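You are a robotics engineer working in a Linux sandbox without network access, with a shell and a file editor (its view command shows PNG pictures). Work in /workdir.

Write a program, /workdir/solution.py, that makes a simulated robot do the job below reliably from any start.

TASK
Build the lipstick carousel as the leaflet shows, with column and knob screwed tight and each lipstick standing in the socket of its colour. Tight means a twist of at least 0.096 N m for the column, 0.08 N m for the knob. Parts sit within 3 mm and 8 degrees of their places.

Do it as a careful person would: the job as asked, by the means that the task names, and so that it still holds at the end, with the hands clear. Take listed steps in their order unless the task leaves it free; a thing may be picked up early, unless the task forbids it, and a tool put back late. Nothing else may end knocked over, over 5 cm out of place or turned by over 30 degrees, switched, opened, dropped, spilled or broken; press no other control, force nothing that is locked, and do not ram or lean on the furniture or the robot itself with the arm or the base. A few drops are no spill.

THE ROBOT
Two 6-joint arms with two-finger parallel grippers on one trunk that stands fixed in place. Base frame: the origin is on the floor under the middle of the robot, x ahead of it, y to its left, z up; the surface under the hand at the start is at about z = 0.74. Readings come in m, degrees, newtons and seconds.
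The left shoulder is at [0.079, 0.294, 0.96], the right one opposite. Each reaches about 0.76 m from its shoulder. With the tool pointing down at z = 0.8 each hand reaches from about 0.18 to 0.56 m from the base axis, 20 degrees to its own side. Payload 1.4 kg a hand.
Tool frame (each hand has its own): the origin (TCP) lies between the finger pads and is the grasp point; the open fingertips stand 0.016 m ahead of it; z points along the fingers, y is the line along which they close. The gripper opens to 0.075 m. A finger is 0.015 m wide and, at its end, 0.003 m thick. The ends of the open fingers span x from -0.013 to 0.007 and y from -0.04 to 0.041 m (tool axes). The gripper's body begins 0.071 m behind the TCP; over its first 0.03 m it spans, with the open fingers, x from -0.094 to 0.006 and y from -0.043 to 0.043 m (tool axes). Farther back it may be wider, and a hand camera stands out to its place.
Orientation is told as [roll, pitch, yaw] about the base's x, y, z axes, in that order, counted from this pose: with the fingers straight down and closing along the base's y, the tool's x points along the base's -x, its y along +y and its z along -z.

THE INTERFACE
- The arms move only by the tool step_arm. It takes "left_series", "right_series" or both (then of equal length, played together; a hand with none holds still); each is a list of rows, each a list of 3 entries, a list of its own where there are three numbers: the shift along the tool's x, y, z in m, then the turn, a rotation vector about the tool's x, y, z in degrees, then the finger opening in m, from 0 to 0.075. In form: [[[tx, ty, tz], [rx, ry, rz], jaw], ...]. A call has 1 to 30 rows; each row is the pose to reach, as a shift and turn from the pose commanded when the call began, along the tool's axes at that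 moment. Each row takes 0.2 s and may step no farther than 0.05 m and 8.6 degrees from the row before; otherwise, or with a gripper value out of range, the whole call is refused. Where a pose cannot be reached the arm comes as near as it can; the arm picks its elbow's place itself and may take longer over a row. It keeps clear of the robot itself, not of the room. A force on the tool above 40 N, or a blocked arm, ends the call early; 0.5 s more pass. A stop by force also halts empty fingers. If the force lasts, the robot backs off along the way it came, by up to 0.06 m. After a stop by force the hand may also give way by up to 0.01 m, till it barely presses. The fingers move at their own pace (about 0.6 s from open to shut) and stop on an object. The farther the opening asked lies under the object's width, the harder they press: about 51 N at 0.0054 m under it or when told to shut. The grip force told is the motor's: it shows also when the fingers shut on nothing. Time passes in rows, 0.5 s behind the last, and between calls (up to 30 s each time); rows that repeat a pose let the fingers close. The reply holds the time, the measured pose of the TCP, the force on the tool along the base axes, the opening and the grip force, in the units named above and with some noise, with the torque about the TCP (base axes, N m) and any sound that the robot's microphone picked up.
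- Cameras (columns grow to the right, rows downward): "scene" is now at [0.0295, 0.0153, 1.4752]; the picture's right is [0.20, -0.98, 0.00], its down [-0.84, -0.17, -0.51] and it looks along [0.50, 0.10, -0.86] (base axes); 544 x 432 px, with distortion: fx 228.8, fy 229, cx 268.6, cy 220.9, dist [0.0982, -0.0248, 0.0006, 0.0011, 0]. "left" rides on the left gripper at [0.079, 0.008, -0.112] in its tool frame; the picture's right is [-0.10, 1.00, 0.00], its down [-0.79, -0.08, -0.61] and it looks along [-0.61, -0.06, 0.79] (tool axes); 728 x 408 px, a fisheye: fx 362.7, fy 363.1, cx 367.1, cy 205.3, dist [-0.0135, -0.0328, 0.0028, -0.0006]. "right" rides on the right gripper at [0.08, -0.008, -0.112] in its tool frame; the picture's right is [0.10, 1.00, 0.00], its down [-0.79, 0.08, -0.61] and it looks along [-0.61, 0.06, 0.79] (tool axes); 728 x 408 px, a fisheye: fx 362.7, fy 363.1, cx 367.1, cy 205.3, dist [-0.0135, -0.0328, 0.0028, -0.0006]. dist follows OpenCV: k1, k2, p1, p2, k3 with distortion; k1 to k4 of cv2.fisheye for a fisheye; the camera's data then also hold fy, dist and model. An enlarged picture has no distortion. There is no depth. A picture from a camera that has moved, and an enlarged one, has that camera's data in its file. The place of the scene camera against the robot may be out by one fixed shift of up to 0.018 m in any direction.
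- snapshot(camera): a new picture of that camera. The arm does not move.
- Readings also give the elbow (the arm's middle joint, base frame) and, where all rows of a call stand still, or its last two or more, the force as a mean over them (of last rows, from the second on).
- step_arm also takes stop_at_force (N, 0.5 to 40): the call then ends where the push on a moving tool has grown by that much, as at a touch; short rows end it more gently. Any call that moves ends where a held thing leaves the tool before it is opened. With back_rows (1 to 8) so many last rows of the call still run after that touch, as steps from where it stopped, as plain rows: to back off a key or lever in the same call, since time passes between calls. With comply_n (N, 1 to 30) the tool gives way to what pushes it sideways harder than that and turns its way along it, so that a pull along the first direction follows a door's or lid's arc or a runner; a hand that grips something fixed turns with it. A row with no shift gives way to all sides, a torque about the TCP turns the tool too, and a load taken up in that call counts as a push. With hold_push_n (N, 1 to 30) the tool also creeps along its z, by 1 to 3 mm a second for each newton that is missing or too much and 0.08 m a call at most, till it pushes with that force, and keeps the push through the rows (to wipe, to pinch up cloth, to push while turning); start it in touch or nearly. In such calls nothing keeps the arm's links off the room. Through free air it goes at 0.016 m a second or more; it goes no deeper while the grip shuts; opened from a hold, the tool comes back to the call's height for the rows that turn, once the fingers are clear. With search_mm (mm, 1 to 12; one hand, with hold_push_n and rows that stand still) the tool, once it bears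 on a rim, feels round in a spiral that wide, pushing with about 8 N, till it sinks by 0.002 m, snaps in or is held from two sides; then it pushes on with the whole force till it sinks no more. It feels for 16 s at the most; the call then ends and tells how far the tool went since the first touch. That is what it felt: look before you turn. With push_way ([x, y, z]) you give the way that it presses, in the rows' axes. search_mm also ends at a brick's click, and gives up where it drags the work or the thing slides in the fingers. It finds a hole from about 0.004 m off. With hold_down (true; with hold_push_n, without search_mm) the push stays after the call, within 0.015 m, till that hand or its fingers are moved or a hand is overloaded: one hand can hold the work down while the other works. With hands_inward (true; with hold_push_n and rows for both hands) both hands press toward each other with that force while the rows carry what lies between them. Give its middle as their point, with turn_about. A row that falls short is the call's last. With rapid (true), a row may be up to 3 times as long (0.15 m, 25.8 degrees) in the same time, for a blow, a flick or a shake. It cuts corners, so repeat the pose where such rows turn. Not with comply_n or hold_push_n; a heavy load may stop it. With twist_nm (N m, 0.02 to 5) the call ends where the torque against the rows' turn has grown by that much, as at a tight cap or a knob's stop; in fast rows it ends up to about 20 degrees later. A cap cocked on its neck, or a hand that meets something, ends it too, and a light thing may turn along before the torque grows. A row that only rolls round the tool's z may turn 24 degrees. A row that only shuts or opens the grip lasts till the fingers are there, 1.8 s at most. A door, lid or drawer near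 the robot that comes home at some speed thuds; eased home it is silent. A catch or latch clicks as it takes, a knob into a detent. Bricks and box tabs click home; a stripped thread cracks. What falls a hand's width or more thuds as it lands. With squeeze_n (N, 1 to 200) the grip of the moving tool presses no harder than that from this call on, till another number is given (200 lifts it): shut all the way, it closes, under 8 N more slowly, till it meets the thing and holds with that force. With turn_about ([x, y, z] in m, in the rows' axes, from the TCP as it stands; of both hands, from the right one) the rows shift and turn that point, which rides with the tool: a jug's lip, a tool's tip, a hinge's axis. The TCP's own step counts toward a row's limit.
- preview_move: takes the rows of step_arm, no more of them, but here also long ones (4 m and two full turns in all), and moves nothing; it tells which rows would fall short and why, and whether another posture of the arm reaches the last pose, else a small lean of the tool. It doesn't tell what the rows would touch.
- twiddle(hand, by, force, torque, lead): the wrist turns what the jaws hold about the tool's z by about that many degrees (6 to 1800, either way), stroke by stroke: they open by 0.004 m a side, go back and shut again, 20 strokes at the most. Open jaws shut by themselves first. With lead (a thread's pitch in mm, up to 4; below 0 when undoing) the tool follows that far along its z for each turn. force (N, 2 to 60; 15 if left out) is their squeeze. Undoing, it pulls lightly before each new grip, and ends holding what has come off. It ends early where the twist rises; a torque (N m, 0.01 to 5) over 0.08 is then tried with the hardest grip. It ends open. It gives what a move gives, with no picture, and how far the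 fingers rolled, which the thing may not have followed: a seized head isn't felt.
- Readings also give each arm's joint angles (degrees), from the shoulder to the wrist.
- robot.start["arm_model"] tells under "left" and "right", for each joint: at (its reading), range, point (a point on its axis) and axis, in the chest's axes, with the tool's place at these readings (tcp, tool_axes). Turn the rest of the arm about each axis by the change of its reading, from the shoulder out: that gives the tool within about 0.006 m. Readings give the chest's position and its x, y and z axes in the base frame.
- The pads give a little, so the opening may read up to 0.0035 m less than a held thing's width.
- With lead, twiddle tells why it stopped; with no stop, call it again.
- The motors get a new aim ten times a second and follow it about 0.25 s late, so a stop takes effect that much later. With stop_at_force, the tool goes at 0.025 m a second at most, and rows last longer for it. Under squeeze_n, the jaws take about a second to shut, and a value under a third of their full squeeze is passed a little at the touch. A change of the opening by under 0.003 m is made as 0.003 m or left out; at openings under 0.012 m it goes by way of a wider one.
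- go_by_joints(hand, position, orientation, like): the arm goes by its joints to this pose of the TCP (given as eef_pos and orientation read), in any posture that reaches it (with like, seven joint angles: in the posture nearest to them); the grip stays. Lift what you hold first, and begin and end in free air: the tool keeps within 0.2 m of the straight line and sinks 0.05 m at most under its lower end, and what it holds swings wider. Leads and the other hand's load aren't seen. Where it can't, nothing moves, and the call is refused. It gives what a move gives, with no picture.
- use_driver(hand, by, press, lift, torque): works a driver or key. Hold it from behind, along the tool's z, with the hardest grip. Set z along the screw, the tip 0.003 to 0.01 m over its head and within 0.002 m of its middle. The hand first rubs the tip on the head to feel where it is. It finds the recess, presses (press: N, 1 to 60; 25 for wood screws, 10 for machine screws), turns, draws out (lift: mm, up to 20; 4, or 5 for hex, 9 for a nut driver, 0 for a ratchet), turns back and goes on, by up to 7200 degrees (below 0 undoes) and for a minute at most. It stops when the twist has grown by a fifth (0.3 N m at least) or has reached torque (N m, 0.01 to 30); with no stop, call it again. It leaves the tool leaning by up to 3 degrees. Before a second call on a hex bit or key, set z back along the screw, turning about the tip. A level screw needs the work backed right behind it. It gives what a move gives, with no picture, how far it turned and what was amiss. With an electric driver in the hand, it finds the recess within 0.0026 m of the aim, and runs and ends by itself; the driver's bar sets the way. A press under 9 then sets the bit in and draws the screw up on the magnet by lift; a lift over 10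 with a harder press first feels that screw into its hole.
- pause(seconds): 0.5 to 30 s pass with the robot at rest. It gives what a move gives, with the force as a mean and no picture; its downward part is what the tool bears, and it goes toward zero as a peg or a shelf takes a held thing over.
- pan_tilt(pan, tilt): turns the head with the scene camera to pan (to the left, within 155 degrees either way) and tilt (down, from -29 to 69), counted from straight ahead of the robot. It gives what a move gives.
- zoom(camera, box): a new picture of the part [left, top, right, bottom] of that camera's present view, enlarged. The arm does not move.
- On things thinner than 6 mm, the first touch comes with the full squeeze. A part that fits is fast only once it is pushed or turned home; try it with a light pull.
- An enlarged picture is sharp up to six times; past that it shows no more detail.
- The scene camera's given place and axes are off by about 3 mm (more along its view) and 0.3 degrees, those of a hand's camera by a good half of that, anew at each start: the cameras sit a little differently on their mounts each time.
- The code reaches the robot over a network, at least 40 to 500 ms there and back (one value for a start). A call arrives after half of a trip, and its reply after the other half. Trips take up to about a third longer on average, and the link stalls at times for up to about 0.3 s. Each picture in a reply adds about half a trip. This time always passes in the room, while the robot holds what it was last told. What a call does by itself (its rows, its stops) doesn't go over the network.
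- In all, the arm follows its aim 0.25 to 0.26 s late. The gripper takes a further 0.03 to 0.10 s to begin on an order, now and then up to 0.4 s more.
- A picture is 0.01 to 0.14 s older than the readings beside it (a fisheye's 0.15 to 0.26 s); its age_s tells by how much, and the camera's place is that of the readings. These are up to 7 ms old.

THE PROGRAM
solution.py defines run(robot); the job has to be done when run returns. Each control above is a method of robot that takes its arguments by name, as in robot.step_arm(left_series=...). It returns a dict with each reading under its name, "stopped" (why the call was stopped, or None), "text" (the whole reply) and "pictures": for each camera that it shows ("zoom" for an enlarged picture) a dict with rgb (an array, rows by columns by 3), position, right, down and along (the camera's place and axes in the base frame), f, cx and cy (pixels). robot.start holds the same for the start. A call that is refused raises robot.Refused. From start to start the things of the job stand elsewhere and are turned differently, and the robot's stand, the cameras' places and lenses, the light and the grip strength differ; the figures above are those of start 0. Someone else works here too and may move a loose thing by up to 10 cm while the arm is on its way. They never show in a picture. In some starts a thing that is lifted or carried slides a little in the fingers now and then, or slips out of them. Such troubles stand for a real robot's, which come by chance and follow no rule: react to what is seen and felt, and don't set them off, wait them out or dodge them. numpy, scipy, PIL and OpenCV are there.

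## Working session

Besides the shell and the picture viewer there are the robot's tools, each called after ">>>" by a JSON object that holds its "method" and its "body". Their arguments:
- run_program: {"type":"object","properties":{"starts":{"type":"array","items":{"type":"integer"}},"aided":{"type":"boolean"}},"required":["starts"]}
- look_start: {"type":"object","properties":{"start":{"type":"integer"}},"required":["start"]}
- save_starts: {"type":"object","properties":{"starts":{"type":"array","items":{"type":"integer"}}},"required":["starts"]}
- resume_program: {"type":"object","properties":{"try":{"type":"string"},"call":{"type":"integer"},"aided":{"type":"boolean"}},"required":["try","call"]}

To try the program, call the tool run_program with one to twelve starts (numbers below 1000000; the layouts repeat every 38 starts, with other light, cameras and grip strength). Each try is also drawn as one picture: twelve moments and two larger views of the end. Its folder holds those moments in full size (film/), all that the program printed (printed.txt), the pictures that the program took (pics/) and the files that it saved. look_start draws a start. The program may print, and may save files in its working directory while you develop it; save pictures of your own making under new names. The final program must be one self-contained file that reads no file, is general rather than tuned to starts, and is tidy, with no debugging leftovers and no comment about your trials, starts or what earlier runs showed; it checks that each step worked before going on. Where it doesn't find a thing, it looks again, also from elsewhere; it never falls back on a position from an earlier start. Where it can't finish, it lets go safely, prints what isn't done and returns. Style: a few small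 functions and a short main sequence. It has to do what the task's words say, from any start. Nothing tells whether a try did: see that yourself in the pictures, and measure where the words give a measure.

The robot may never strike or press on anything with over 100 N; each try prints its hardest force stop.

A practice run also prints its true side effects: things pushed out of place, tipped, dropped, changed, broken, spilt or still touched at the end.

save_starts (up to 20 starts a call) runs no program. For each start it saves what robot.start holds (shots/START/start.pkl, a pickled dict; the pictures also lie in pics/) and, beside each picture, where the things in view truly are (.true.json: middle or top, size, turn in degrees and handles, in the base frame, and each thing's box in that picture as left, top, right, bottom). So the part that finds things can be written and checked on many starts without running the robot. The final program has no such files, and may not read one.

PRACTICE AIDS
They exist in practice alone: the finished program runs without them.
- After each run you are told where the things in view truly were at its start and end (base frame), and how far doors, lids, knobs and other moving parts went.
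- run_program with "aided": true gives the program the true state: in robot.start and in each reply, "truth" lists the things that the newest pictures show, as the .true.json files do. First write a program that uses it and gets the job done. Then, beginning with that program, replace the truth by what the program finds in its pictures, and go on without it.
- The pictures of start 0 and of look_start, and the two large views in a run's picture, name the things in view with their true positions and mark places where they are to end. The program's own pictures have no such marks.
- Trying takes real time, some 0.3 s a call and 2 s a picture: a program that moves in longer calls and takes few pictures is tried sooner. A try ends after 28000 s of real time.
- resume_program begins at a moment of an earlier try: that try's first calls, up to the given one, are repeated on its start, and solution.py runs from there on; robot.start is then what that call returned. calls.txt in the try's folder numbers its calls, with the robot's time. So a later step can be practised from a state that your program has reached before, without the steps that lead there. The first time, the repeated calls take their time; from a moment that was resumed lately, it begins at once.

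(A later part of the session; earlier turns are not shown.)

```bash
cd /workdir; cat src/60_* src/65_* src/68_*
```

```text
# ---------------------------------------------------------------- the work place

LOW_SPACE = (Shape().box((-235, -560, -200), (300, 560, 95)), HERE)
UNKNOWN_LEAFLET = (Shape().box((0, -400, -300), (300, 400, 0)), shift(0.115) @ SLOPE)


class Bench:
    """The robot at its table, and what it knows of the things there."""

    def __init__(self, robot):
        self.robot, self.arms = robot, [Arm(robot, "left"), Arm(robot, "right")]
        self.leaflet, self.views, self.sockets = UNKNOWN_LEAFLET, [], {}
        self.parts = [Part(kind) for kind in [DIVIDER] * 4 + LIPSTICKS + [LOWER_TIER, UPPER_TIER, COLUMN, KNOB, RING]]
        self.parts.append(Part(FOOT, "built", HERE))
        self.stand_at(HERE)

    def part(self, kind):
        return next(part for part in self.parts if part.kind is kind)

    def parts_that_are(self, *states):
        return [part for part in self.parts if part.state in states]

    def other(self, arm):
        return self.arms[arm is self.arms[0]]

    def things(self, *but):
        """All that stands still and that an arm has to keep clear of."""
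        parts = [(part.kind.shape, part.pose) for part in self.parts_that_are("loose", "built") if part not in but]
        return [(BOARD, HERE), (ROOM, HERE), (STAND, self.base), self.leaflet, *parts]

    def hiders(self, *but):
        """All that may hide something in a view, where the arms are masked."""
        held = [(arm.part.kind.shape, arm.held) for arm in self.arms if arm.part not in (None, *but)]
        return self.things(*but) + held

    def stand_at(self, base):
        self.base = base
        for arm in self.arms:
            arm.shoulder = base @ SHOULDERS[arm.side]
        for arm in self.arms:
            self.other(arm).fellow = arm.body(arm.home, gripper_balls(OPEN))

    def scene_view(self, reply):
        """The scene camera's view in a reply, placed as it is told, with the robot masked out."""
        picture = reply["pictures"]["scene"]
        view = View(picture, self.base @ camera_place(picture), colour_cast(picture))
        for arm in self.arms:
            view.mask(arm.outlines(), 3)
        view.mask([carry(self.base, grid([-0.08, 0.175], np.linspace(-0.43, 0.43, 5), [0.86]))], 0)
        return view

    def find_own_place(self):
        """Finds the board with the scene camera, then with each hand's camera."""
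        board = find_board(self.scene_view(self.robot.start))
        for arm in self.arms:
            arm.follow([arm.q, HOME])
        for pan in (0, 30, -15):
            if board is None:
                self.arms[0].follow([self.arms[0].q, HOME + [pan * DEG, 0, 0, 0, 0, 0]])
                if "head pan, tilt" in self.robot.start:
                    self.robot.pan_tilt(pan=pan, tilt=55)
                board = find_board(self.scene_view(self.robot.snapshot(camera="scene")))
        if board is None:
            raise Trouble("the board is not to be seen")
        self.stand_at(inv(frame(Z, board[:3, 3], board[:3, 0])))
        for arm in self.arms:
            arm.calibration = Calibration(arm.shoulder)
        offsets = []
        for arm in self.arms:
            self.calibrate(arm)
            offsets.append((arm.tool - arm.shoulder @ arm.read)[:3, 3])
        self.stand_at(pose(at=0.8 * np.mean(offsets, 0)) @ self.base)

    def calibrate(self, arm):
        """Learns where an arm truly is from two looks at the foot that agree."""
        seen = []
        for _ in range(6):
            seen.append(self.look_at([0, -0.04, 0], [arm], 0.33, self.views[-2:]).located)
            if seen[-2:] == [True, True]:
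                return
            if seen[-2:] == [True, False]:
                arm.calibration = Calibration(arm.shoulder)
        raise Trouble(f"the {arm.side} camera does not find the board")

    def route(self, arm, tool):
        """A clear way to a pose, high if it can be, or None."""
        other = self.other(arm)
        things = self.things() + [other.body(other.tool, other.balls())]
        for shunned, margin in (([LOW_SPACE], 22 * MM), ([], 22 * MM), ([], 12 * MM), ([], 5 * MM)):
            route = arm.route(tool, things, shunned, margin) if arm.reach(tool[None]) > -1 * DEG else None
            if route is not None:
                return route
        return None

    def go(self, arm, tool):
        route = self.route(arm, tool)
        if route is None:
            raise Trouble(f"there is no clear way for the {arm.side} arm")
        arm.follow(route)

    def park(self, arm):
        """Brings an empty hand to its place of rest."""
        if not arm.part:
            if np.abs(arm.q - HOME).max() > 8 * DEG:
                self.go(arm, arm.home)
            arm.opening = OPEN

    def travel(self, arm, tool):
        """Like go; for more than a short way the other arm makes room first."""
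        if arm.miss(tool) > 20 * MM:
            self.park(self.other(arm))
        self.go(arm, tool)

    def look(self, arm):
        """A view of a hand's camera, placed by the board if that is in it.

        Loose parts that it should show and does not are lost.
        """
        view = arm.picture()
        view.mask(self.other(arm).outlines(), 2)
        view.arm, view.located = arm, arm.locate(view, self.hiders()[2:])
        self.views = self.views[-23:] + [view]
        for part in [] if self.parts_that_are("lost", "missing") else self.parts_that_are("loose"):
            near = view.pixel_size(part.middle) < 1.1 * MM
            if near and colour_share(part.kind, part.pose, [view], self.hiders(part)) < 0.12:
                part.state = "lost"
        return view

    def outlooks(self, arm, target, distance, busy=()):
        """Poses of the tool that point its camera at a place from about this distance and that are
        clear of busy things too, the ways from the place to the camera, and the merits of the poses."""
        around, steep, farther = grid(np.arange(24) * 15 * DEG, np.arange(10, 66, 9) * DEG, [1, 1.2, 1.45]).T
        tools = pose(at=target) @ spin(Z, around) @ DOWN @ spin(Y, 26 * DEG - steep)
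        tools = tools @ pose(at=np.outer(-distance * farther, spin(Y, -26 * DEG)[:3, 2]) - arm.mount[:3, 3])
        good = arm.reach(tools) > 2 * DEG
        good[good] = arm.room(tools[good], [*self.things(), LOW_SPACE, *busy], arm.balls()) > 25 * MM
        tools = tools[good]
        merits = 4 * (1 - farther[good]) - norm((arm.joints(tools) - arm.q) * STRIDES, axis=1)
        return tools, unit(carry(tools, arm.mount[:3, 3]) - target), merits

    def look_at(self, target, arms=None, distance=0.27, earlier=()):
        """Takes a look at a place from a new side, with the one of the arms that suits best."""
        options = []
        for arm in arms or self.arms:
            tools, ways, merits = self.outlooks(arm, target, distance)
            sight = clearance(target + ways[:, None] * np.linspace(0.05, 0.2, 12)[:, None], self.things()).min(1)
            merits += 10 * sight - np.abs(np.arccos(ways[:, 2]) - 28 * DEG)
            for view in earlier:
                merits -= np.exp(-(norm(ways - unit(view.place[:3, 3] - target), axis=1) / 0.4) ** 2)
            options += [(merit, arm, tool) for merit, tool in zip(merits, tools)]
        if not options:
            raise Trouble("there is no outlook on that place")
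        _, arm, tool = max(options, key=lambda option: option[0])
        self.travel(arm, tool)
        return self.look(arm)

    def watch(self, arm, sink):
        """A list with the other arm's view from the side of what an arm holds, if there is one to be had.

        The other arm leaves room for the first to sink so far and to draw back.
        """
        other, low = self.other(arm), shift(z=-sink) @ arm.tool
        busy = [arm.body(tool, arm.balls()) for tool in (arm.tool, low, low @ BACK)]
        tools, ways, merits = self.outlooks(other, arm.held[:3, 3], 0.28, busy)
        points = carry(arm.held, arm.part.kind.inside[:25])
        hiders = [*self.things(), (Shape().of_balls(gripper_balls(arm.width)), arm.tool)]
        shown = np.array([in_sight(eye, points, hiders).mean() for eye in carry(tools, other.mount[:3, 3])])
        merits += np.log(shown + 0.05) + 2 * np.abs(ways @ arm.tool[:3, 1])
        for tool in tools[np.argsort(-merits)[:2]]:
            route = self.route(other, tool)
            if route is not None:
                other.follow(route)
                return [self.look(other)]
        return []
# ---------------------------------------------------------------- keeping track of the parts

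TABLE_SPACE = np.array([(-0.23, -0.54, TABLE), (0.33, 0.54, 0.076)])
SURVEY = [(-0.12, 0), (-0.12, 0.18), (-0.12, 0.36), (0.12, 0.36), (0.12, 0.18)]


def survey(bench):
    """Looks over the whole table, and finds the leaflet."""
    for arm, side in zip(bench.arms[::-1], (-1, 1)):
        for x, y in SURVEY:
            with contextlib.suppress(Trouble):
                bench.look_at([x if y else side * x, side * y, 0], [arm], 0.29)
    leaflet = find_leaflet(bench.views) if bench.leaflet is UNKNOWN_LEAFLET else None
    if leaflet is not None:
        bench.leaflet = LEAFLET, leaflet


def space_round(place, reach):
    return np.clip(place + np.outer([-1, 1], [reach, reach, 1]), TABLE_SPACE[0], TABLE_SPACE[1] + 0.11 * Z)


def best_fit(bench, part, hull):
    """Where the recent views show a part best. It is sought first where it was, and a divider in the rack."""
    kind, hiders = part.kind, bench.things()
    slots = [shift(x * MM, y * MM) for x, y in RACK if kind is DIVIDER]
    slots = [T for T in slots if clearance(carry(T, [[0, 0, 0.04]]), hiders) > 5 * MM]
    usual = [(part.pose, part.flat, [])] * (part.pose is not None)
    usual += [(T, True, [(kind.shape, U) for U in slots if U is not T]) for T in slots]
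    for T, flat, neighbours in usual:
        fit = fit_part(kind, [(lean, flat) for lean in T @ kind.leans], bench.views, hiders + neighbours)
        if fit and fit.sure and (fit.share > 0.7 or T is not part.pose):
            return fit
    return find_part(kind, hull, bench.views, hiders)


def search(bench, space):
    """Finds lost parts in a space from the recent views, with closer looks at those in doubt."""
    hull = Hull(bench.views, *space, bench.things())
    for looks in (0, 3):
        for part in bench.parts_that_are("lost"):
            fit = best_fit(bench, part, hull)
            for _ in range(looks):
                if fit and not fit.sure and fit.share > 0.2:
                    middle = (fit.pose @ part.kind.middle)[:3, 3]
                    bench.look_at(middle, None, 0.22, best_views(bench.views, part.kind, fit.pose))
                    near = Hull(bench.views, *space_round(middle, 0.04 + part.kind.size), bench.things())
                    fit = best_fit(bench, part, near)
            if fit and fit.sure:
                part.state, part.pose, part.flat = "loose", fit.pose, fit.flat
                hull.clear([(part.kind.shape, part.pose)])


def search_round(bench, part):
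    """Looks for a part round where it was last, and sees to the parts that it may have moved there."""
    bench.views, place = [], part.middle * [1, 1, 0]
    for _ in range(3):
        bench.look_at(place, None, 0.3, bench.views)
    search(bench, space_round(place, 0.13 + part.kind.size))
    for other in bench.parts_that_are("loose") if part.state == "loose" else ():
        if other is not part and norm(other.middle - part.middle) < 0.04 + part.kind.size + other.kind.size:
            with contextlib.suppress(Trouble):
                see_part(bench, other, best_views(bench.views, other.kind, other.pose), 1.5 * MM)


def find_lost(bench):
    """Looks for the lost parts: first round where they were last, then all over the table."""
    sought = []
    for part in bench.parts * 2:
        if part.state == "lost" and part.pose is not None and part not in sought:
            sought.append(part)
            search_round(bench, part)
    for _ in range(2):
        if bench.parts_that_are("lost"):
            bench.views = []
            survey(bench)
            search(bench, TABLE_SPACE)
    for part in bench.parts_that_are("lost"):
        part.state = "missing"


def see_part(bench, part, views, doubt, least=0.42):
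    """Corrects a loose part's pose by views. Returns the share of its edges that they bear out.

    One view alone is not trusted to find a part that has moved, unless that lies flat.
    """
    if not views:
        return 0
    kind, hiders, slop = part.kind, bench.hiders(part), slop_for(views)
    near, far = (kind.doubt(part.pose, move, part.flat) for move in (doubt, 7 * MM))
    fit = max((Fit(kind.shape, T, near, views, hiders, 4 * MM, slop=slop) for T in part.pose @ kind.leans),
              key=lambda fit: fit.merit)
    if fit.share < (0.6 if part.flat else 0.45) and (part.flat or len(views) > 1):
        fit = track(kind, fit.pose, near, far, views, hiders)
    if fit.share < least:
        part.state = "lost"
        raise Trouble(f"the {kind.name} is not where it should be")
    part.state, part.pose = "loose", fit.pose
    return fit.share


def see_grip(bench, arm, views):
    """Corrects the grip by views of the held part, which may have turned and slid in the fingers."""
    tool, held = arm.tool, arm.held
    to_part = repivot((held - tool)[:3, 3])
    near, far = (to_part @ spread([stiff, turn, stiff], [move, move / 8, move], tool[:3, :3]) @ to_part.T
                 for stiff, turn, move in ((0.7 * DEG, 1.5 * DEG, 0.8 * MM), (0.3 * DEG, 8 * DEG, 4 * MM)))
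    fit = track(arm.part.kind, held, near + spread(0, 0.4 * MM), far, views, bench.things())
    arm.grip = inv(fit.pose) @ tool


def follow_carousel(bench, views):
    """Corrects the built parts by views: the foot may slide, and the tiers may turn."""
    built = bench.parts_that_are("built")
    plates = [part for part in built if part.kind in (FOOT, LOWER_TIER, UPPER_TIER)]
    plate = max(plates, key=lambda part: part.middle[2])
    near, far = (spread([0.15 * DEG, 0.15 * DEG, 2 * DEG], [move, move, height])
                 for move, height in ((1.5 * MM, 0.8 * MM), (8 * MM, 0.1 * MM)))
    fit = track(plate.kind, plate.pose, near, far, views, bench.hiders(plate))
    if fit.share < 0.25 and fit.total > 150 * len(views):
        raise Trouble("the carousel is not where it should be")
    if fit.share < 0.35 or fit.count < 30:
        return False
    change = frame(Z, [*fit.pose[:2, 3], plate.pose[2, 3]], fit.pose[:3, 0]) @ inv(plate.pose)
    level, slide = plate.pose[2, 3], pose(at=(change @ plate.pose - plate.pose)[:3, 3])
    for part in built:
        part.pose = (change if part.pose[2, 3] >= level else slide) @ part.pose
    return True


def read_collars(bench):
    """Finds out from the colours of the collars which socket each lipstick belongs in."""
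    tier, views, match = bench.part(UPPER_TIER), [], np.zeros((5, 5))
    for _ in range(5):
        view = bench.look_at(tier.middle, None, 0.2, views)
        views.append(view)
        if follow_carousel(bench, [view]):
            for socket, collar in enumerate(carry(tier.pose, COLLARS.reshape(-1, 3)).reshape(COLLARS.shape)):
                shown = view.shows(collar) & in_sight(view.place[:3, 3], collar + 1 * MM * Z, bench.things(tier))
                pixels = view.project(collar)[shown]
                match[socket] += [view.pick(view.likeness(kind.colour), pixels).sum() / len(collar) for kind in LIPSTICKS]
        sockets = linear_sum_assignment(-np.log(match.T + 0.01))[1]
        plain = (match.argmax(1)[sockets] == range(5)) & (match[sockets, range(5)] > 0.3)
        if len(views) > 1 and plain.sum() >= 4:
            bench.sockets = dict(zip(LIPSTICKS, SOCKETS[sockets] * MM))
            return
    raise Trouble("the colours of the collars are not plain")
# ---------------------------------------------------------------- planning a part's way

class Seat:
    """Where a part may be put: poses told from the part that bears it, and how deep it goes in."""

    def __init__(self, base, places, depth=0.0):
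        self.base, self.depth, self.rise = base, depth, max(depth + 18 * MM, 30 * MM)
        self.own_places = places.reshape(-1, 4, 4)

    @property
    def places(self):
        return self.base.pose @ self.own_places

    def nearest(self, T):
        return self.places[norm(gap(self.places, T) * np.repeat([0.03, 1], 3), axis=1).argmin()]

    def has(self, part):
        """Whether a part stands in this seat."""
        tilt, off = norm((part.pose - self.nearest(part.pose))[:3, 2:], axis=0)
        return tilt < 8 * DEG and off < 2.8 * MM


GROUND = Part(None, "built", HERE)
CAROUSEL = (Shape().tube(78, 0, 90).tube(58, 0, 183), HERE)
# On the post, in millimetres: the height at which a part comes to rest, and how far it sinks to it.
ON_POST = {RING: (16, 50), LOWER_TIER: (24, 42), COLUMN: (60, 6), UPPER_TIER: (106, 36), KNOB: (140, 2)}
TIGHT = {COLUMN: 56 * MM, KNOB: 131 * MM}
PITCH = 1.5 * MM
ROWS_A_TURN = 48
DETOUR = 2.0


def free_slots(bench, divider, base, slots, depth):
    """Those of the slots that no other divider fills, as a seat."""
    others = [thing for thing in bench.things(divider) if thing[0] is DIVIDER.shape]
    free = clearance(carry(base.pose @ slots, 30 * MM * Z), others) > 10 * MM
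    return Seat(base, slots[free][:, None] @ turns(360, 180), depth)


def seat_for(bench, part):
    """A part's seat in the carousel. Till the collars are read, a lipstick's is only near its true one."""
    kind = part.kind
    if kind is DIVIDER:
        return free_slots(bench, part, bench.part(LOWER_TIER), turns(360, 90) @ shift(45 * MM, 0, 5 * MM), 10 * MM)
    if kind in bench.sockets:
        return Seat(bench.part(UPPER_TIER), shift(*bench.sockets[kind], 5 * MM) @ turns(360, ROUND), 17 * MM)
    height, depth = ON_POST.get(kind, (111, 17))
    return Seat(bench.part(FOOT), shift(z=height * MM) @ turns(360, ROUND), depth * MM)


def stations(bench, part):
    """Poses in which a part can be set down, on free spots well within reach."""
    kind, things = part.kind, bench.things(part) + [CAROUSEL]
    x, y = grid(np.arange(-0.165, 0.1, 0.015), np.arange(-0.42, 0.43, 0.015)).T
    spots = np.column_stack([x, y, np.where(beyond_board(x, y) > 0, TABLE, 0)])[np.abs(beyond_board(x, y)) > kind.size]
    disc = np.vstack([(kind.size + 6 * MM) * share * circle(20) for share in (0.3, 0.65, 1)]) + 4 * MM * Z
    spots = spots[clearance(spots[:, None] + disc, things).min(1) > 3.5 * MM]
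    room = clearance(spots + 25 * MM * Z, things[2:], kind.size + 60 * MM) + RANDOM.uniform(0, 10 * MM, len(spots))
    awkward = [np.abs(norm((spots - arm.shoulder[:3, 3])[:, :2], axis=1) - 0.34) for arm in bench.arms]
    chosen = list({spot for some in awkward for spot in peaks(spots, room - 0.5 * some, 4, 0.07)})
    rests = np.concatenate([turns(360, 30) @ kind.postures[-1][0], STANDING])
    return (pose(at=spots[chosen])[:, None] @ rests).reshape(-1, 4, 4)


def best(found):
    return max(found, key=lambda move: move.merit, default=None)


def best_move(bench, part, seat):
    """The best way for one of the arms to take a part straight to a seat, or None."""
    ways = grips_for(part.kind), part.kind.alike(part.pose), seat.places, bench.things(part), seat.rise
    return best(move for arm in bench.arms for move in moves(arm, *ways))


def best_place(bench, arm, seat, wish=HERE):
    """The place in a seat to which the arm can bring what it holds, if it can the one wished for, or None."""
    grips = np.array([(arm.grip, arm.span, 0)], GRIP)
    access = Access(arm, grips, seat.places, bench.things(), seat.rise)
    access.confirm(grips["merit"])
    if access.merits.max(initial=NO_WAY) == NO_WAY:
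        return None
    return seat.places[(access.merits[0] + 20 * (seat.places == seat.nearest(wish)).all((1, 2))).argmax()]


def best_detour(bench, part, seat):
    """The first move of the best way to a seat by way of stations, with the whole way's merit."""
    kind, things, stops = part.kind, bench.things(part), stations(bench, part)
    grips, edges = RANDOM.permutation(grips_for(kind))[:300], NO_WAY
    for arm in bench.arms:
        accesses = [Access(arm, grips, kind.alike(T), things + [CAROUSEL], LIFT) for T in stops]
        for ends in ((kind.alike(part.pose), things, LIFT), (seat.places, things, seat.rise)):
            accesses.append(Access(arm, grips, *ends))
            accesses[-1].confirm(grips["merit"], 4000)
        merits = np.array([access.merits.max(1) for access in accesses]) + grips["merit"] / 2
        edges = np.maximum(edges, (merits[:, None] + merits).max(2))
    first, edges[-2] = edges[-2, :-2].copy(), NO_WAY
    rest = -dijkstra(DETOUR - edges.T, indices=len(stops) + 1)[:-2]
    found = []
    for stop in np.argsort(-first - rest)[:8]:
        if first[stop] + rest[stop] > NO_WAY and len(found) < 3:
            move = best_move(bench, part, Seat(GROUND, kind.alike(stops[stop])))
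            found += [move._replace(merit=move.merit + rest[stop])] if move else []
    return best(found)


def best_handover(bench, divider, seat):
    """The best two moves by which one hand lifts a divider and the other takes it on to a seat, or None."""
    things, found = bench.things(divider), []
    for giver, side in zip(bench.arms, (-1, 1)):
        x, y, yaw, lean = grid([0.32, 0.38], [-0.05, 0.05], [-30, 0, 30], [35, 50]).T
        meetings = bench.base @ shift(x, y, 0.94) @ spin(Z, yaw * DEG) @ spin(X, -side * lean * DEG)
        starts = DIVIDER.alike(divider.pose)
        for first in moves(giver, passing_grips(), starts, np.concatenate(meetings[:, None] @ turns(360, 180)), things, 0)[:4]:
            busy = giver.body(first.goal @ first.grip["tool"], gripper_balls(first.grip["width"]))
            second = moves(bench.other(giver), grips_for(DIVIDER), DIVIDER.alike(first.goal)[:2], seat.places,
                           things + [busy], seat.rise)
            found += [(first, move) for move in second[:1]]
    return max(found, key=lambda pair: pair[0].merit + pair[1].merit, default=None)


def in_the_way(bench, part):
    """Whether the finished carousel would touch a part, or hinder the hands from taking it."""
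    kind, things = part.kind, bench.things(part) + [CAROUSEL]
    room = room_for(kind.skin, part.pose, [CAROUSEL], 0.1)
    if not 8 * MM < room < 0.09:
        return room < 0.09
    for arm in bench.arms:
        access = Access(arm, grips_for(kind), kind.alike(part.pose), things, LIFT)
        access.confirm(access.grips["merit"])
        if (access.merits.max(1) + access.grips["merit"]).max() > -2:
            return False
    return True


def longest_run(good):
    """The indices of the longest unbroken run of good places round a circle."""
    order = np.roll(np.arange(len(good)), -np.argmin(good))
    return max(np.split(order, np.flatnonzero(~good[order])), key=len)[1:]


def best_stroke(bench, part):
    """The arm and the grip that can turn a part farthest clockwise, and the tool's way, told from the part."""
    places = shift(z=TIGHT[part.kind] - part.pose[2, 3]) @ part.pose @ turns(-360, -360 / ROWS_A_TURN)
    grips, options = grips_for(part.kind), []
    grips = grips[(grips["width"] > 22 * MM) & (grips["tool"][:, 2, 2] < -np.cos(35 * DEG))]
    grips = RANDOM.permutation(grips)[:150]
    for arm in bench.arms:
        access = Access(arm, grips, places, bench.things(part), 0)
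        access.confirm(grips["merit"], access.merits.size)
        for grip, merits in zip(grips, access.merits):
            run = longest_run(merits > -2.5)
            if len(run) > 8:
                merit = 3 * np.log(len(run)) + grip["merit"] + merits[run].mean()
                options.append((merit, arm, grip["width"], inv(places[0]) @ places[run] @ grip["tool"]))
    if not options:
        raise Trouble(f"no hand can turn the {part.kind.name}")
    return max(options, key=lambda option: option[0])[1:]
```

```bash
cd /workdir; cat src/70_* src/80_*; cat tools/devrun.py
```

```text
# ---------------------------------------------------------------- taking, putting and screwing

SQUEEZE = 40
FIRM = 0.15


def pinch(arm, squeeze):
    arm.jaws(0, squeeze_n=squeeze)
    if not -min(3.5 * MM, 0.7 * arm.span) < arm.width - arm.span < 3 * MM:
        raise Trouble("the fingers did not find the part")


def lift(bench, arm):
    """Lifts what the hand has just pinched, well clear of the post; a divider is first righted in its slot."""
    held = arm.held
    if arm.part.kind is DIVIDER and held[2, 2] > np.cos(10 * DEG):
        held = frame(Z, carry(held, 5 * MM * Z), held[:3, 0]) @ shift(z=-5 * MM)
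    on_post = norm((held - bench.part(FOOT).pose)[:2, 3]) < 15 * MM and held[2, 3] < 0.12
    tool, lifted = held @ arm.grip, shift(z=LIFT * (2 if on_post else 1)) @ held @ arm.grip
    arm.drive([*between(arm.tool, tool, 2 * MM, 2 * DEG), *between(tool, lifted, 8 * MM)])


def take(bench, part, move, deeper=0.0):
    """Looks at a part from close by, pinches it and lifts it; the other hand lets go of it if it has it."""
    arm, grip, part.pose = move.arm, move.grip["tool"], move.start
    arm.span, arm.opening = move.grip["width"], move.grip["width"] + SPARE
    bench.travel(arm, part.pose @ grip @ BACK)
    see_part(bench, part, [bench.look(arm)], 1.5 * MM)
    if arm.miss(part.pose @ grip @ BACK) > 9 * MM or bench.parts_that_are("lost"):
        raise Trouble("things have moved")
    part.state, grip = "lost", grip @ shift(z=deeper)
    arm.move(part.pose @ grip @ shift(z=-22 * MM), 10 * MM)
    arm.move(part.pose @ grip, 6 * MM, touch=deeper > 0)
    if not deeper and arm.miss(part.pose @ grip) > 1.2 * MM:
        arm.move(part.pose @ grip)
    pinch(arm, SQUEEZE)
    off = gap(HERE, inv(part.pose @ grip) @ arm.tool)
    arm.part, arm.grip, part.state = part, grip @ pose(off[:3] * Y, off[3:] * (X + Z)), "held"
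    if bench.other(arm).part:
        let_go(bench.other(arm))
    lift(bench, arm)


def touch_down(arm, tool, drops):
    """Lowers the tool step by step from a pose till it falls behind. Returns how far it has sunk."""
    for drop in drops:
        arm.drive([shift(z=-drop) @ tool], touch=True)
        sunk = (tool - arm.tool)[2, 3]
        if sunk < drop - 2.2 * MM:
            break
    return sunk


def feel_in(arm, mouth, depth, ways):
    """Dabs the held part on and round the mouth of its seat, given as a pose of the tool, till it
    slips in. ways are the two level directions in which to try.

    A shallow seat is told from its rim by first touching down beside it.
    """
    beside = pose(at=4 * MM * unit(np.cross(Z, (mouth - arm.shoulder)[:3, 3])) * (depth < 7 * MM)) @ mouth
    for height in (11, 7.5, 4):
        arm.move(shift(z=height * MM) @ beside, 6 * MM)
    rim = touch_down(arm, beside, np.arange(1.5, 9, 1.5) * MM) if depth < 7 * MM else 0
    row = np.arange(-10, 1)
    stir = 1.8 * MM * np.sin(2 * np.pi * row[:, None] / [5, 7])
    sunk = rim + np.interp(row, [-10, -8, 0], [-4.5, -1, 3]) * MM
    for aside in np.vstack([[0, 0], 1.5 * MM * circle(5)[[0, 2, 4, 1, 3], :2], 3 * MM * circle(3)[:, :2]]):
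        lifted = shift(z=3 * MM) @ arm.tool
        arm.drive([lifted, *pose(at=(aside + stir) @ ways - np.outer(sunk, Z)) @ mouth], rest=0, touch=True)
        drops = rim + np.arange(4.5 * MM, min(depth + 3.5 * MM, 8 * MM), 3 * MM)
        if touch_down(arm, pose(at=aside @ ways) @ mouth, drops) > rim + min(0.55 * depth, 5 * MM):
            off = (arm.tool - mouth)[:3, 3] @ ways.T @ ways - rim * Z
            arm.grip = inv(pose(at=-off) @ arm.held) @ arm.tool
            return True
    return False


def slip_in(arm, goal, depth):
    return feel_in(arm, shift(z=depth) @ goal @ arm.grip, depth, np.array([X, Y]))


def tip_in(arm, goal, depth):
    """Sets one corner of the held divider into its slot, draws it to the slot's end and rights it."""
    def tipped(end, inward, sunk, angle, aside=0.0):
        corner = shift(end * (25 - inward) * MM, aside, depth - sunk * MM)
        return goal @ corner @ spin(Y, end * angle * DEG) @ shift(-end * 25 * MM) @ arm.grip

    ends = np.array([-1, 1])
    end = ends[np.argmax(np.minimum(arm.reach(tipped(ends, 5, 0, 10)), 3 * DEG) + ends * arm.grip[0, 3] / 10)]
    if not feel_in(arm, tipped(end, 5, 0, 10), depth, np.array([goal[:3, 1], 0 * Y])):
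        return False
    row = np.arange(-21, 1)
    inward, angle = np.interp(row, [-21, -17, -4, 0], [5, -3, -3, 0]), np.interp(row, [-16, -4], [10, 0])
    arm.drive(tipped(end, inward, 6, angle, 1.2 * MM * np.sin(2 * np.pi * row / 5)), rest=0, touch=True)
    return touch_down(arm, tipped(end, 0, 0, 0), [6 * MM, 8.5 * MM]) > 5.5 * MM


def let_go(arm):
    """Lets a part come to rest between the barely opened fingers, then draws the hand back."""
    width, arm.part = arm.width + 1 * MM, None
    arm.jaws(width + 3 * MM, rest=5)
    arm.jaws(width + SPARE)
    arm.move(arm.tool @ BACK, 10 * MM)


def enter(bench, arm, seat, goal):
    """Lines the held part up over a seat and starts it in. Returns the place, and the arms that look on."""
    for _ in range(5):
        if arm.miss(shift(z=seat.rise) @ goal @ arm.grip) > 4 * MM:
            bench.travel(arm, shift(z=seat.rise) @ goal @ arm.grip)
        views = (bench.watch(arm, seat.rise) if seat.depth else []) + [bench.look(arm)]
        follow_carousel(bench, views)
        see_grip(bench, arm, views)
        goal = best_place(bench, arm, seat, goal)
        if goal is None:
            break
        if arm.miss(shift(z=seat.rise) @ goal @ arm.grip) < 9 * MM:
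            if not seat.depth:
                arm.move(shift(z=8 * MM) @ goal @ arm.grip, 6 * MM)
            if not seat.depth or (tip_in if arm.part.kind is DIVIDER else slip_in)(arm, goal, seat.depth):
                return goal, [view.arm for view in views]
            arm.move(shift(z=seat.rise) @ goal @ arm.grip, 6 * MM)
    raise Trouble(f"the {arm.part.kind.name} does not go in")


def put(bench, arm, seat, goal):
    """Brings the held part into a seat, lets go of it and sees where it has come to rest."""
    part = arm.part
    goal, lookers = enter(bench, arm, seat, goal)
    arm.move(goal @ arm.grip, 4 * MM, touch=True)
    part.state, part.pose, part.flat = "loose", goal, not seat.depth
    let_go(arm)
    views = [bench.look(looker) for looker in lookers]
    follow_carousel(bench, views)
    part.pose = seat.nearest(goal)
    if see_part(bench, part, views, 0.7 * MM, 0) < 0.6:
        part.pose = seat.nearest(goal)
        see_part(bench, part, views + [bench.look_at(part.middle, None, 0.22, views)], 0.7 * MM)


def set_down(bench, arm):
    """Puts a held divider back in the rack, or else the held part on a free spot, from as low as can be."""
    part, arm.span = arm.part, arm.width + 1 * MM
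    if room_for(part.kind.skin, arm.held, bench.things()) < 10 * MM:
        lift(bench, arm)
    if part.kind is DIVIDER:
        rack = free_slots(bench, part, GROUND, shift(*np.transpose(RACK) * MM), 12 * MM)
        goal = best_place(bench, arm, rack)
        with contextlib.suppress(Trouble):
            if goal is not None:
                return put(bench, arm, rack, goal)
    spots = np.concatenate([part.kind.alike(T) for T in stations(bench, part)])
    for drop in (0, 4, 10, 20, 40) if arm.holds() else ():
        goal = best_place(bench, arm, Seat(GROUND, shift(z=drop * MM) @ spots))
        if goal is not None:
            return put(bench, arm, Seat(GROUND, part.kind.alike(goal)), goal)
    raise Trouble(f"the {part.kind.name} has not been set down")


def turn(arm, way, squeeze, press):
    """Pinches at the first of these poses, turns through them pressing down, and goes back open.

    Returns the twist that the part put up at the end.
    """
    arm.settle(way[0], 1.5 * MM)
    pinch(arm, squeeze)
    sunk = np.minimum(np.arange(1, len(way) + 1) * 1.5 * MM, press)
    arm.drive(shift(z=-sunk) @ way, rest=0, touch=True)
    loaded = arm.twist
    arm.jaws(arm.span + SPARE)
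    twist = loaded - arm.twist
    arm.drive(way[::-1])
    return twist


def wind_down(arm, part, way, rows):
    """Turns a part by so many rows of a way, with a grip that slips at the thread's end."""
    while rows > 0:
        steps = min(len(way) - 1, max(int(rows), 4))
        turn(arm, part.pose @ way[:steps + 1], 15, 2 * MM)
        sunk = min(PITCH * steps / ROWS_A_TURN, part.pose[2, 3] - TIGHT[part.kind])
        part.pose, rows = shift(z=-sunk) @ part.pose, rows - steps


def screw(bench, part):
    """Turns a part down its thread, then firmly till it is tight."""
    arm, arm.span, way = best_stroke(bench, part)
    arm.opening = arm.span + SPARE
    bench.travel(arm, part.pose @ way[0] @ BACK)
    follow_carousel(bench, [bench.look(arm)])
    rows = ROWS_A_TURN * (part.pose[2, 3] - TIGHT[part.kind]) / PITCH
    for squeeze in (40, 40, 45, 50, 55):
        wind_down(arm, part, way, rows + ROWS_A_TURN / 6)
        twist, rows = turn(arm, part.pose @ between(way[0], way[2], 1, 1.5 * DEG), squeeze, 4 * MM), ROWS_A_TURN / 4
        if twist > FIRM:
            break
    arm.move(arm.tool @ BACK, 10 * MM)
    views = [bench.look(arm)]
    follow_carousel(bench, views)
    doubt = spread(0.3 * DEG, [0.5 * MM, 0.5 * MM, 3 * MM])
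    proud = Fit(part.kind.shape, part.pose, doubt, views, bench.things(part), slop=0.25 * MM).pose[2, 3] - TIGHT[part.kind]
    if twist < FIRM or proud > 3 * MM:
        part.pose = shift(z=max(proud, 0)) @ part.pose
        raise Trouble(f"the {part.kind.name} is not tight")
# ---------------------------------------------------------------- the job

def bring(bench, part, move, seat=None):
    """Carries out a move to a seat, or else to a station. Returns whether there was a move."""
    if move:
        take(bench, part, move)
        put(bench, move.arm, seat or Seat(GROUND, part.kind.alike(move.goal)), move.goal)
    return bool(move)


def hand_over(bench, divider, seat):
    """Brings a fallen divider into a seat by way of both hands. Returns whether there was a way."""
    first, second = best_handover(bench, divider, seat) or (None, None)
    if first:
        giver = first.arm
        take(bench, divider, first, 4 * MM)
        bench.travel(giver, first.goal @ giver.grip)
        see_grip(bench, giver, [bench.look(giver)])
        divider.flat = False
        bring(bench, divider, second._replace(start=giver.held @ inv(first.goal) @ second.start), seat)
    return bool(first)


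def advance(bench, part):
    """Brings a part into its seat, or to a station for a new grip. Returns whether there was a way."""
    seat = seat_for(bench, part)
    move = best_move(bench, part, seat)
    if part.kind is DIVIDER:
        return bring(bench, part, move, seat) or hand_over(bench, part, seat)
    detour = (not move or move.merit < -DETOUR - 0.5) and best_detour(bench, part, seat)
    if detour and (not move or detour.merit > move.merit):
        return bring(bench, part, detour)
    return bring(bench, part, move, seat)


def move_aside(bench, part):
    """Brings a part to a station from which it can get to its seat. Returns whether there was a way."""
    return part.kind is not DIVIDER and bring(bench, part, best_detour(bench, part, seat_for(bench, part)))


def make_room(bench, *parts):
    """Moves those of the parts aside that lie too near the carousel."""
    for part in parts:
        if part.state == "loose" and in_the_way(bench, part):
            move_aside(bench, part)


def unseated(bench, parts):
    """Those of the parts that are not in their seats; the others count as built in from now on."""
    for part in parts:
        if part.state == "loose" and seat_for(bench, part).has(part):
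            place = seat_for(bench, part).nearest(part.pose)
            part.state, part.pose = "built", frame(Z, place[:3, 3], part.pose[:3, 0])
    return [part for part in parts if part.state != "built"]


def build_in(bench, *parts):
    """Brings parts into their seats, in any order; a part that hinders them is moved aside."""
    for _ in range(7 * len(parts)):
        left = unseated(bench, parts)
        loose = [part for part in left if part.state == "loose"]
        if not left:
            return
        hinder = [other for other in bench.parts_that_are("loose")
                  if any(0 < norm(other.middle - part.middle) < part.kind.size + other.kind.size for part in loose)]
        if not any(advance(bench, part) for part in loose) and not any(move_aside(bench, part) for part in hinder):
            break
    raise Trouble(f"the {left[0].kind.name} is {'out of reach' if loose else 'not to be found'}")


def check(bench, *parts):
    """Looks at the carousel from all round, and puts back those of the parts that have left their seats."""
    views = []
    for _ in range(3):
        views.append(bench.look_at(np.mean([part.middle for part in parts], 0), None, 0.25, views))
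    follow_carousel(bench, views)
    for part in parts:
        if part.state == "built":
            with contextlib.suppress(Trouble):
                see_part(bench, part, views, 0.7 * MM, 0.3)
            unseated(bench, [part])
    find_lost(bench)
    build_in(bench, *parts)


def free_hands(bench):
    """Empties both hands; a part that has left the fingers is lost."""
    for arm in bench.arms:
        if arm.part:
            arm.part.state, arm.part.pose, arm.part.flat = "held" if arm.holds() else "lost", arm.held, False
        if arm.opening == 0 and not (arm.part and arm.holds()):
            let_go(arm)
    for arm in bench.arms:
        if arm.part:
            set_down(bench, arm)


def insist(bench, step, *parts):
    """Does a step; after trouble it frees the hands, finds what is lost and tries again."""
    for attempts_left in range(7 + 2 * len(parts), -1, -1):
        try:
            free_hands(bench)
            find_lost(bench)
            return step(bench, *parts)
        except (Trouble, ValueError, bench.robot.Refused):
            if not attempts_left:
                raise
            for part in bench.parts_that_are("missing"):
                part.state = "lost" if part in parts else "missing"


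def steps_for(bench):
    """The leaflet's steps in their order, after making room for them."""
    ring, lower, upper, column, knob = map(bench.part, (RING, LOWER_TIER, UPPER_TIER, COLUMN, KNOB))
    dividers, lipsticks = bench.parts[:4], list(map(bench.part, LIPSTICKS))
    return [(make_room, upper, column, knob, *lipsticks),
            (build_in, ring), (build_in, lower), (build_in, *dividers), (check, *dividers),
            (build_in, column), (screw, column), (build_in, upper), (build_in, knob), (screw, knob),
            (read_collars,), (build_in, *lipsticks), (check, *lipsticks)]


def run(robot):
    bench = Bench(robot)
    steps = steps_for(bench)
    try:
        bench.find_own_place()
        while steps:
            insist(bench, *steps[0])
            steps.pop(0)
    except (Trouble, ValueError, robot.Refused) as trouble:
        left = [f"{step.__name__.replace('_', ' ')} {part.kind.name}"
                for step, *parts in steps if step in (build_in, screw) for part in parts
                if step is screw or part.state != "built"]
        print(f"Stopped because {trouble}. Not done: {', '.join(left) or 'the last check'}.")
    with contextlib.suppress(Trouble):
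        free_hands(bench)
    for arm in bench.arms:
        with contextlib.suppress(Trouble):
            bench.park(arm)
# ---- development harness
import pickle, time, os, sys, traceback, json
np.set_printoptions(linewidth=200,suppress=True,precision=2)
LOG=open('log.txt','w')
def log(*a): print(*a,file=LOG,flush=True)
class Spy:
    def __init__(s,r): s.r=r; s.start=r.start; s.Refused=r.Refused; s.n=0; s.hist=[]; s.clock=0; s.pics=0; s.last=None
    def __getattr__(s,n):
        f=getattr(s.r,n)
        def g(**kw):
            r=f(**kw); s.n+=1; s.clock=r.get('clock',s.clock); s.last=r
            if n in('snapshot','zoom'): s.seen=r.get('truth'); s.pics+=1; s.hist.append(s.seen)
            if r.get('stopped'): log('   stopped',s.n,r['stopped'][11:].replace('the torque grew by the amount asked','torque')[:70].split(';')[0])
            if 'out of reach' in r.get('text','') and n=='step_arm': log('   SHORT',s.n,r['text'][r['text'].index('out of reach')-11:][:200].replace('approached as far as the arm can: ','').replace('\n',' '))
            return r
        return g
KINDS={k.name:k for k in [FOOT,RING,LOWER_TIER,UPPER_TIER,DIVIDER,COLUMN,KNOB]+LIPSTICKS}
class Pk(pickle.Pickler):
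    def persistent_id(s,o):
        if isinstance(o,Kind): return o.name
        if isinstance(o,Spy): return 'robot'
        if o is LEAFLET: return 'LEAFLET'
        if o is UNKNOWN_LEAFLET: return 'UNKNOWN_LEAFLET'
def checkpoint(bench,name,views=0):
    v=bench.views; bench.views=[dict(vars(w),maps={},arm=bench.arms.index(w.arm),rgb=cv2.imencode('.png',w.rgb)[1],masked=cv2.imencode('.png',w.masked)[1]) for w in v[len(v)-min(views,len(v)):]]
    st=dict(vars(bench),seen=getattr(bench.robot,'seen',None)); st['arms']=[dict(vars(a),calibration=vars(a.calibration),part=a.part and bench.parts.index(a.part),reply=None,fellow=None) for a in bench.arms]; st['parts']=[vars(p) for p in bench.parts]; st['n']=bench.robot.n
    with open(f'cp_{name}.pkl','wb') as f: Pk(f).dump(st)
    bench.views=v
def restore(robot,path):
    class U(pickle.Unpickler):
        def persistent_load(s,i): return robot if i=='robot' else KINDS.get(i) or globals()[i]
    st=U(open(path,'rb')).load(); b=Bench.__new__(Bench); robot.n=st.pop('n')
    def mk(c,d): o=c.__new__(c); o.__dict__.update(d); return o
    st['parts']=[mk(Part,d) for d in st['parts']]
    st['arms']=[mk(Arm,dict({'lag':np.zeros(6)}|d,calibration=mk(Calibration,d['calibration']),part=None if d['part'] is None else st['parts'][d['part']])) for d in st['arms']]
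    if len(st['parts'])<15: st['parts'].append(Part(FOOT,'built',np.eye(4)))
    st['views']=[mk(View,dict(d,arm=st['arms'][d['arm']],rgb=cv2.imdecode(d['rgb'],-1),masked=cv2.imdecode(d['masked'],-1))) for d in st['views']]
    robot.seen=st.pop('seen',None); st.setdefault('sockets',{}); b.__dict__.update(st); b.stand_at(b.base); return b
def true_board(robot):
    o=[o for o in robot.start['truth'] if o['name']=='carousel foot'][0]
    return shift(*o['centre'][:2],.752)@spin(Z,(o['yaw']+90)*DEG)
def vs_truth(bench,kind,T):
    """estimate minus truth (mm), tilt est/true"""
    c=(T@kind.middle)[:3,3]; L=[o for o in (getattr(bench.robot,'seen',None) or []) if o['name'] in kind.name]
    if not L: return None
    Bi=inv(bench.TB); o=min(L,key=lambda o:norm(carry(Bi,o['centre'])-c))
    return ((c-carry(Bi,o['centre']))/MM).round(1).tolist(),round(float(np.degrees(np.arccos(np.clip(T[2,2],-1,1)))),1),o['tilt']
def keep(view,name): checkpoint(B,f'v{name}',1)
U=np.repeat([1/DEG,1/MM],3)
def r1(v,n=1): return str(np.round(v,n).tolist()).replace(' ','')
def tr(robot,*names): return ' '.join(f"{o['name'][-6:]}{r1(carry(inv(B.TB),o['centre'])/MM,0)}y{o['yaw']:.0f}t{o['tilt']}" for o in getattr(robot,'seen',None) or [] if any(n in o['name'] for n in names))
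def tilt(T): return round(np.degrees(np.arccos(np.clip(-T[2,2],-1,1))))
B=None
def hook(name,before=None,after=None):
    f=globals()[name]
    @functools.wraps(f)
    def g(*a,**k):
        c=before and before(*a,**k)
        try: r=f(*a,**k)
        except Trouble as e:
            if not getattr(e,'told',0): e.told=1; log(f' !! {name} call {B.robot.n}: {e}')
            raise
        after and after(r,c,*a,**k); return r
    globals()[name]=g
def trace(bench):
    global B; B=bench; R=bench.robot
    if 'truth' in R.start and not hasattr(bench,'TB'): bench.TB=true_board(R)
    F=lambda f:f'{f.share:.2f}/{f.total}'
    force=lambda a:r1(R.last[a.side+'_force'],0)
    def begin(b,step,*p):
        checkpoint(b,str(R.n)); log(f'## {b.step} {step.__name__} {p and p[0].kind.name} call {R.n} t {R.clock:.0f}')
    hook('insist',begin)
    hook('advance',lambda b,p:checkpoint(b,str(R.n)),lambda r,c,b,p:r or log('   no way for',p.kind.name))
    hook('move_aside',lambda b,p:log('   aside',p.kind.name))
    hook('hand_over',lambda b,p,s:log('   hand over',p.kind.name))
    hook('find_lost',lambda b:[p for p in b.parts if p.state=='lost'],lambda r,c,b:c and log(f' found call {R.n}',[(p.kind.name[:6],p.state[0],p.pose is not None and r1(p.middle/MM,0),p.pose is not None and 180-tilt(p.pose),int(p.flat)) for p in c]))
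    hook('take',lambda b,p,m,*x:log(f' take {p.kind.name} {m.arm.side} call {R.n} merit {m.merit:.1f} w {m.grip["width"]/MM:.0f} at {r1(m.grip["tool"][:3,3]/MM,0)} tilts {tilt(m.start@m.grip["tool"])} {tilt(m.goal@m.grip["tool"])} from {r1(m.start[:3,3]/MM,0)} to {r1(m.goal[:3,3]/MM,0)} {180-tilt(m.goal)}'))
    hook('pinch',None,lambda r,c,arm,s:abs(arm.width-arm.span+.001)>.0012 and log(f'   pinch {arm.width/MM:.1f}'))
    last={}
    loc=lambda v:''.join(w.arm.side[0] if w.located else w.arm.side[0].upper() for w in v)
    hook('see_grip',lambda b,a,v:(a.held,checkpoint(b,f'v{R.n}',len(v))),lambda f,c,b,a,v:log(f'   grip {R.n}',r1(gap(c[0],a.held)*U),F(last[a.part.kind]),loc(v),vs_truth(B,a.part.kind,a.held) or ''))
    hook('track',None,lambda f,c,k,*a:last.update({k:f}))
    dabs=[]
    hook('touch_down',None,lambda r,c,a,t,d:dabs.append(round(r/MM,1)))
    hook('feel_in',lambda a,*x:(dabs.clear(),a.grip),lambda r,c,a,m,d,w:log('   dabs',r1(dabs),r1(gap(a.tool@inv(c[1]),a.held)[3:]/MM)))
    tw=[]
    hook('turn',None,lambda r,c,a,w,s,p:(tw.append(round(r,2)),s>15 and (log(f'   twists {tw} squeeze {s}'),tw.clear())))
    hook('see_part',lambda b,p,v,*a:(p.pose,checkpoint(b,f'v{R.n}',len(v))),lambda r,c,b,p,v,*a:log(f'   part {R.n}',r1(gap(c[0],p.pose)*U),f'{r:.2f}',loc(v),vs_truth(B,p.kind,p.pose) or ''))
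    def fc(r,c,b,v):
        p=max(c,key=lambda p:p.middle[2]); d=gap(c[p],p.pose)*U
        if last[p.kind].total and(not r or norm(d)>1.5 or last[p.kind].share<.55): log('   carousel',r,r1(d[2:5]),F(last[p.kind]),r1(p.pose[:2,3]/MM),tr(R,'foot'))
    hook('follow_carousel',lambda b,v:{p:p.pose for p in b.parts if p.state=='built' and p.kind in(FOOT,LOWER_TIER,UPPER_TIER)},fc)
    for n in('slip_in','tip_in'): hook(n,None,lambda r,c,a,g,d:r or log('   enter',r,r1(gap(HERE,inv(g)@a.held)*U),force(a)))
    hook('let_go',lambda a:a.part and log('   let go',r1(gap(a.part.pose,a.held)*U),force(a)))
    hook('best_stroke',None,lambda r,c,b,p:log(f' stroke {r[0].side} {7.5*(len(r[2])-1)} deg at {r1(r[2][0][:3,3]/MM,0)} tilt {tilt(r[2][0])}'))
    hook('screw',lambda b,p:log('   before',tr(R,p.kind.name)),lambda r,c,b,p:log('   screwed',tr(R,'foot','column','knob','tier')))
    hook('read_collars',None,lambda r,c,b:log('   sockets',{k.colour:int(norm(SOCKETS*MM-v,axis=1).argmin()) for k,v in b.sockets.items()}))
    hook('search',lambda b,s:checkpoint(b,f's{R.n}',24))
    told=set(); look=Bench.look; pic=Arm.picture
    def look2(b,arm):
        was=[p for p in b.parts if p.state=='loose']; v=look(b,arm)
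        for p in was:
            if p.state=='lost': log(f' !! call {R.n} gone: {p.kind.name}',vs_truth(b,p.kind,p.pose)); keep(v,R.n)
        if all(p.pose is not None for p in b.parts):
            for o in getattr(R,'seen',None) or []:
                c=carry(inv(b.TB),o['centre']); L=[(next((a.held for a in b.arms if a.part is p),p.pose)@p.kind.middle)[:3,3] for p in b.parts if o['name'] in p.kind.name]
                key=(o['name'],*np.round(c/(6*MM)))
                if L and min(norm(c-m) for m in L)>4*MM and key not in told: told.add(key); log(f'   TRUTH call {R.n} {o["name"]} at {r1(c/MM,0)} t{o["tilt"]} off {min(norm(c-m) for m in L)/MM:.0f}')
        return v
    def pic2(a):
        n,T=R.n,a.tool; v=pic(a)
        if R.n>n+2: log(f'   creep call {n}',R.n-n-1,r1(gap(T,a.tool)*U))
        return v
    Bench.look=look2; Arm.picture=pic2
    for n in('put','set_down','build_in','free_hands','best_detour','check'): hook(n)
def verdict(b):
    if not b.robot.seen: return ''
    L=max(b.robot.hist[-4:],key=len); Bi=inv(b.TB); by=lambda n:[(carry(Bi,o['centre'])/MM,o) for o in L if o['name']==n]
    col=by('column')[0][0]; bad=[]
    for n,r,z,k in(('lower tier',0,39,1),('upper tier',0,118,1),('column',0,99,1),('knob',0,145,1),('divider',45,59,4),('lipstick',42,147,5)):
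        if len(by(n))!=k: bad.append(f'{len(by(n))} {n}')
        for c,o in by(n):
            if abs(norm((c-col)[:2])-r)>2 or abs(c[2]-z)>1.2 or o['tilt']>3: bad.append(f"{n} {r1(c-col*[1,1,0],0)} t{o['tilt']}")
    return f"{bad or 'OK'} foot {r1(col[:2],0)}"
def carry_on(bench,skip=0,stop=99):
    trace(bench); steps=[(globals()[s.__name__],*p) for s,*p in steps_for(bench)]
    try:
        if not skip and not hasattr(bench,'placed'): bench.find_own_place(); bench.placed=1
        for k,s in enumerate(steps):
            if skip<=k<stop: bench.step=k; insist(bench,*s)
        log('## DONE',bench.robot.n,bench.robot.clock); print('done',verdict(bench))
    except Trouble as e: print('trouble',bench.step,e)
    except Exception: log(traceback.format_exc()); print('CRASH',traceback.format_exc()[-300:])
    checkpoint(bench,'end')
    with contextlib.suppress(Trouble):
        free_hands(bench)
        for arm in bench.arms: bench.park(arm)
def start_number(robot):
    import glob
    for f in glob.glob('/workdir/shots/*/start.pkl'):
        s=pickle.load(open(f,'rb'))
        if norm(np.subtract(s['left_eef_pos'],robot.start['left_eef_pos']))+norm(np.subtract(s['right_eef_pos'],robot.start['right_eef_pos']))<.002: return int(f.split('/')[-2])
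def inject(bench,slips=(),slide=0.0,moved=(),seed=0):
    """slips, moved: lists of (word, nth take of such a part)"""
    rng=np.random.default_rng(seed); R=bench.robot; count=collections.Counter(); state={'slip':0,'follow':0}
    tk,fo,pl=take,Arm.follow,Arm.play
    def take2(b,part,move,*x):
        word=part.kind.name.split()[-1] if 'tier' not in part.kind.name else part.kind.name.split()[0]; count[word]+=1; key=(word,count[word])
        if key in moved:
            for _ in range(200):
                d=rng.uniform(.03,.1)*circle(36)[rng.integers(36)]; T=nudge(move.start,np.r_[0,0,rng.normal(0,.3),d])
                if room_for(part.kind.skin,shift(z=.002)@T,b.things(part))>.0015 and move.arm.reach((T@move.grip['tool']@BACK)[None])>0 and move.arm.room((T@move.grip['tool']@BACK)[None],b.things(part),gripper_balls(.04))>.01:
                    log(' INJECT moved',r1(d/MM,0)); move=move._replace(start=T); break
        tk(b,part,move,*x); a=move.arm
        if key in slips: state['slip']=1
        elif rng.uniform()<slide:
            tw=np.r_[a.tool[:3,1]*rng.choice([-1,1])*rng.uniform(5,11)*DEG,0,0,0]; d=Z-(Z@a.tool[:3,1])*a.tool[:3,1]; tw[3:]=unit(d)*rng.uniform(3,7)*MM
            held=nudge(a.tool,tw)@inv(a.grip); a.grip=inv(held)@a.tool; log(' INJECT slide',r1(tw*U))
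    def follow2(a,route):
        state['follow']=1
        try: fo(a,route)
        finally: state['follow']=0
    def play2(a,aims):
        if a.part and state['slip'] and state['follow']:
            state['slip']=0; pl(a,aims[:rng.integers(1,len(aims)+1)]); log(f' INJECT slip call {R.n} at',r1(a.held[:3,3]/MM,0))
            a.jaws(a.width+8*MM,rest=1); a.jaws(0,rest=1); raise Trouble('injected slip')
        pl(a,aims)
    globals()['take']=take2; Arm.follow=follow2; Arm.play=play2
```

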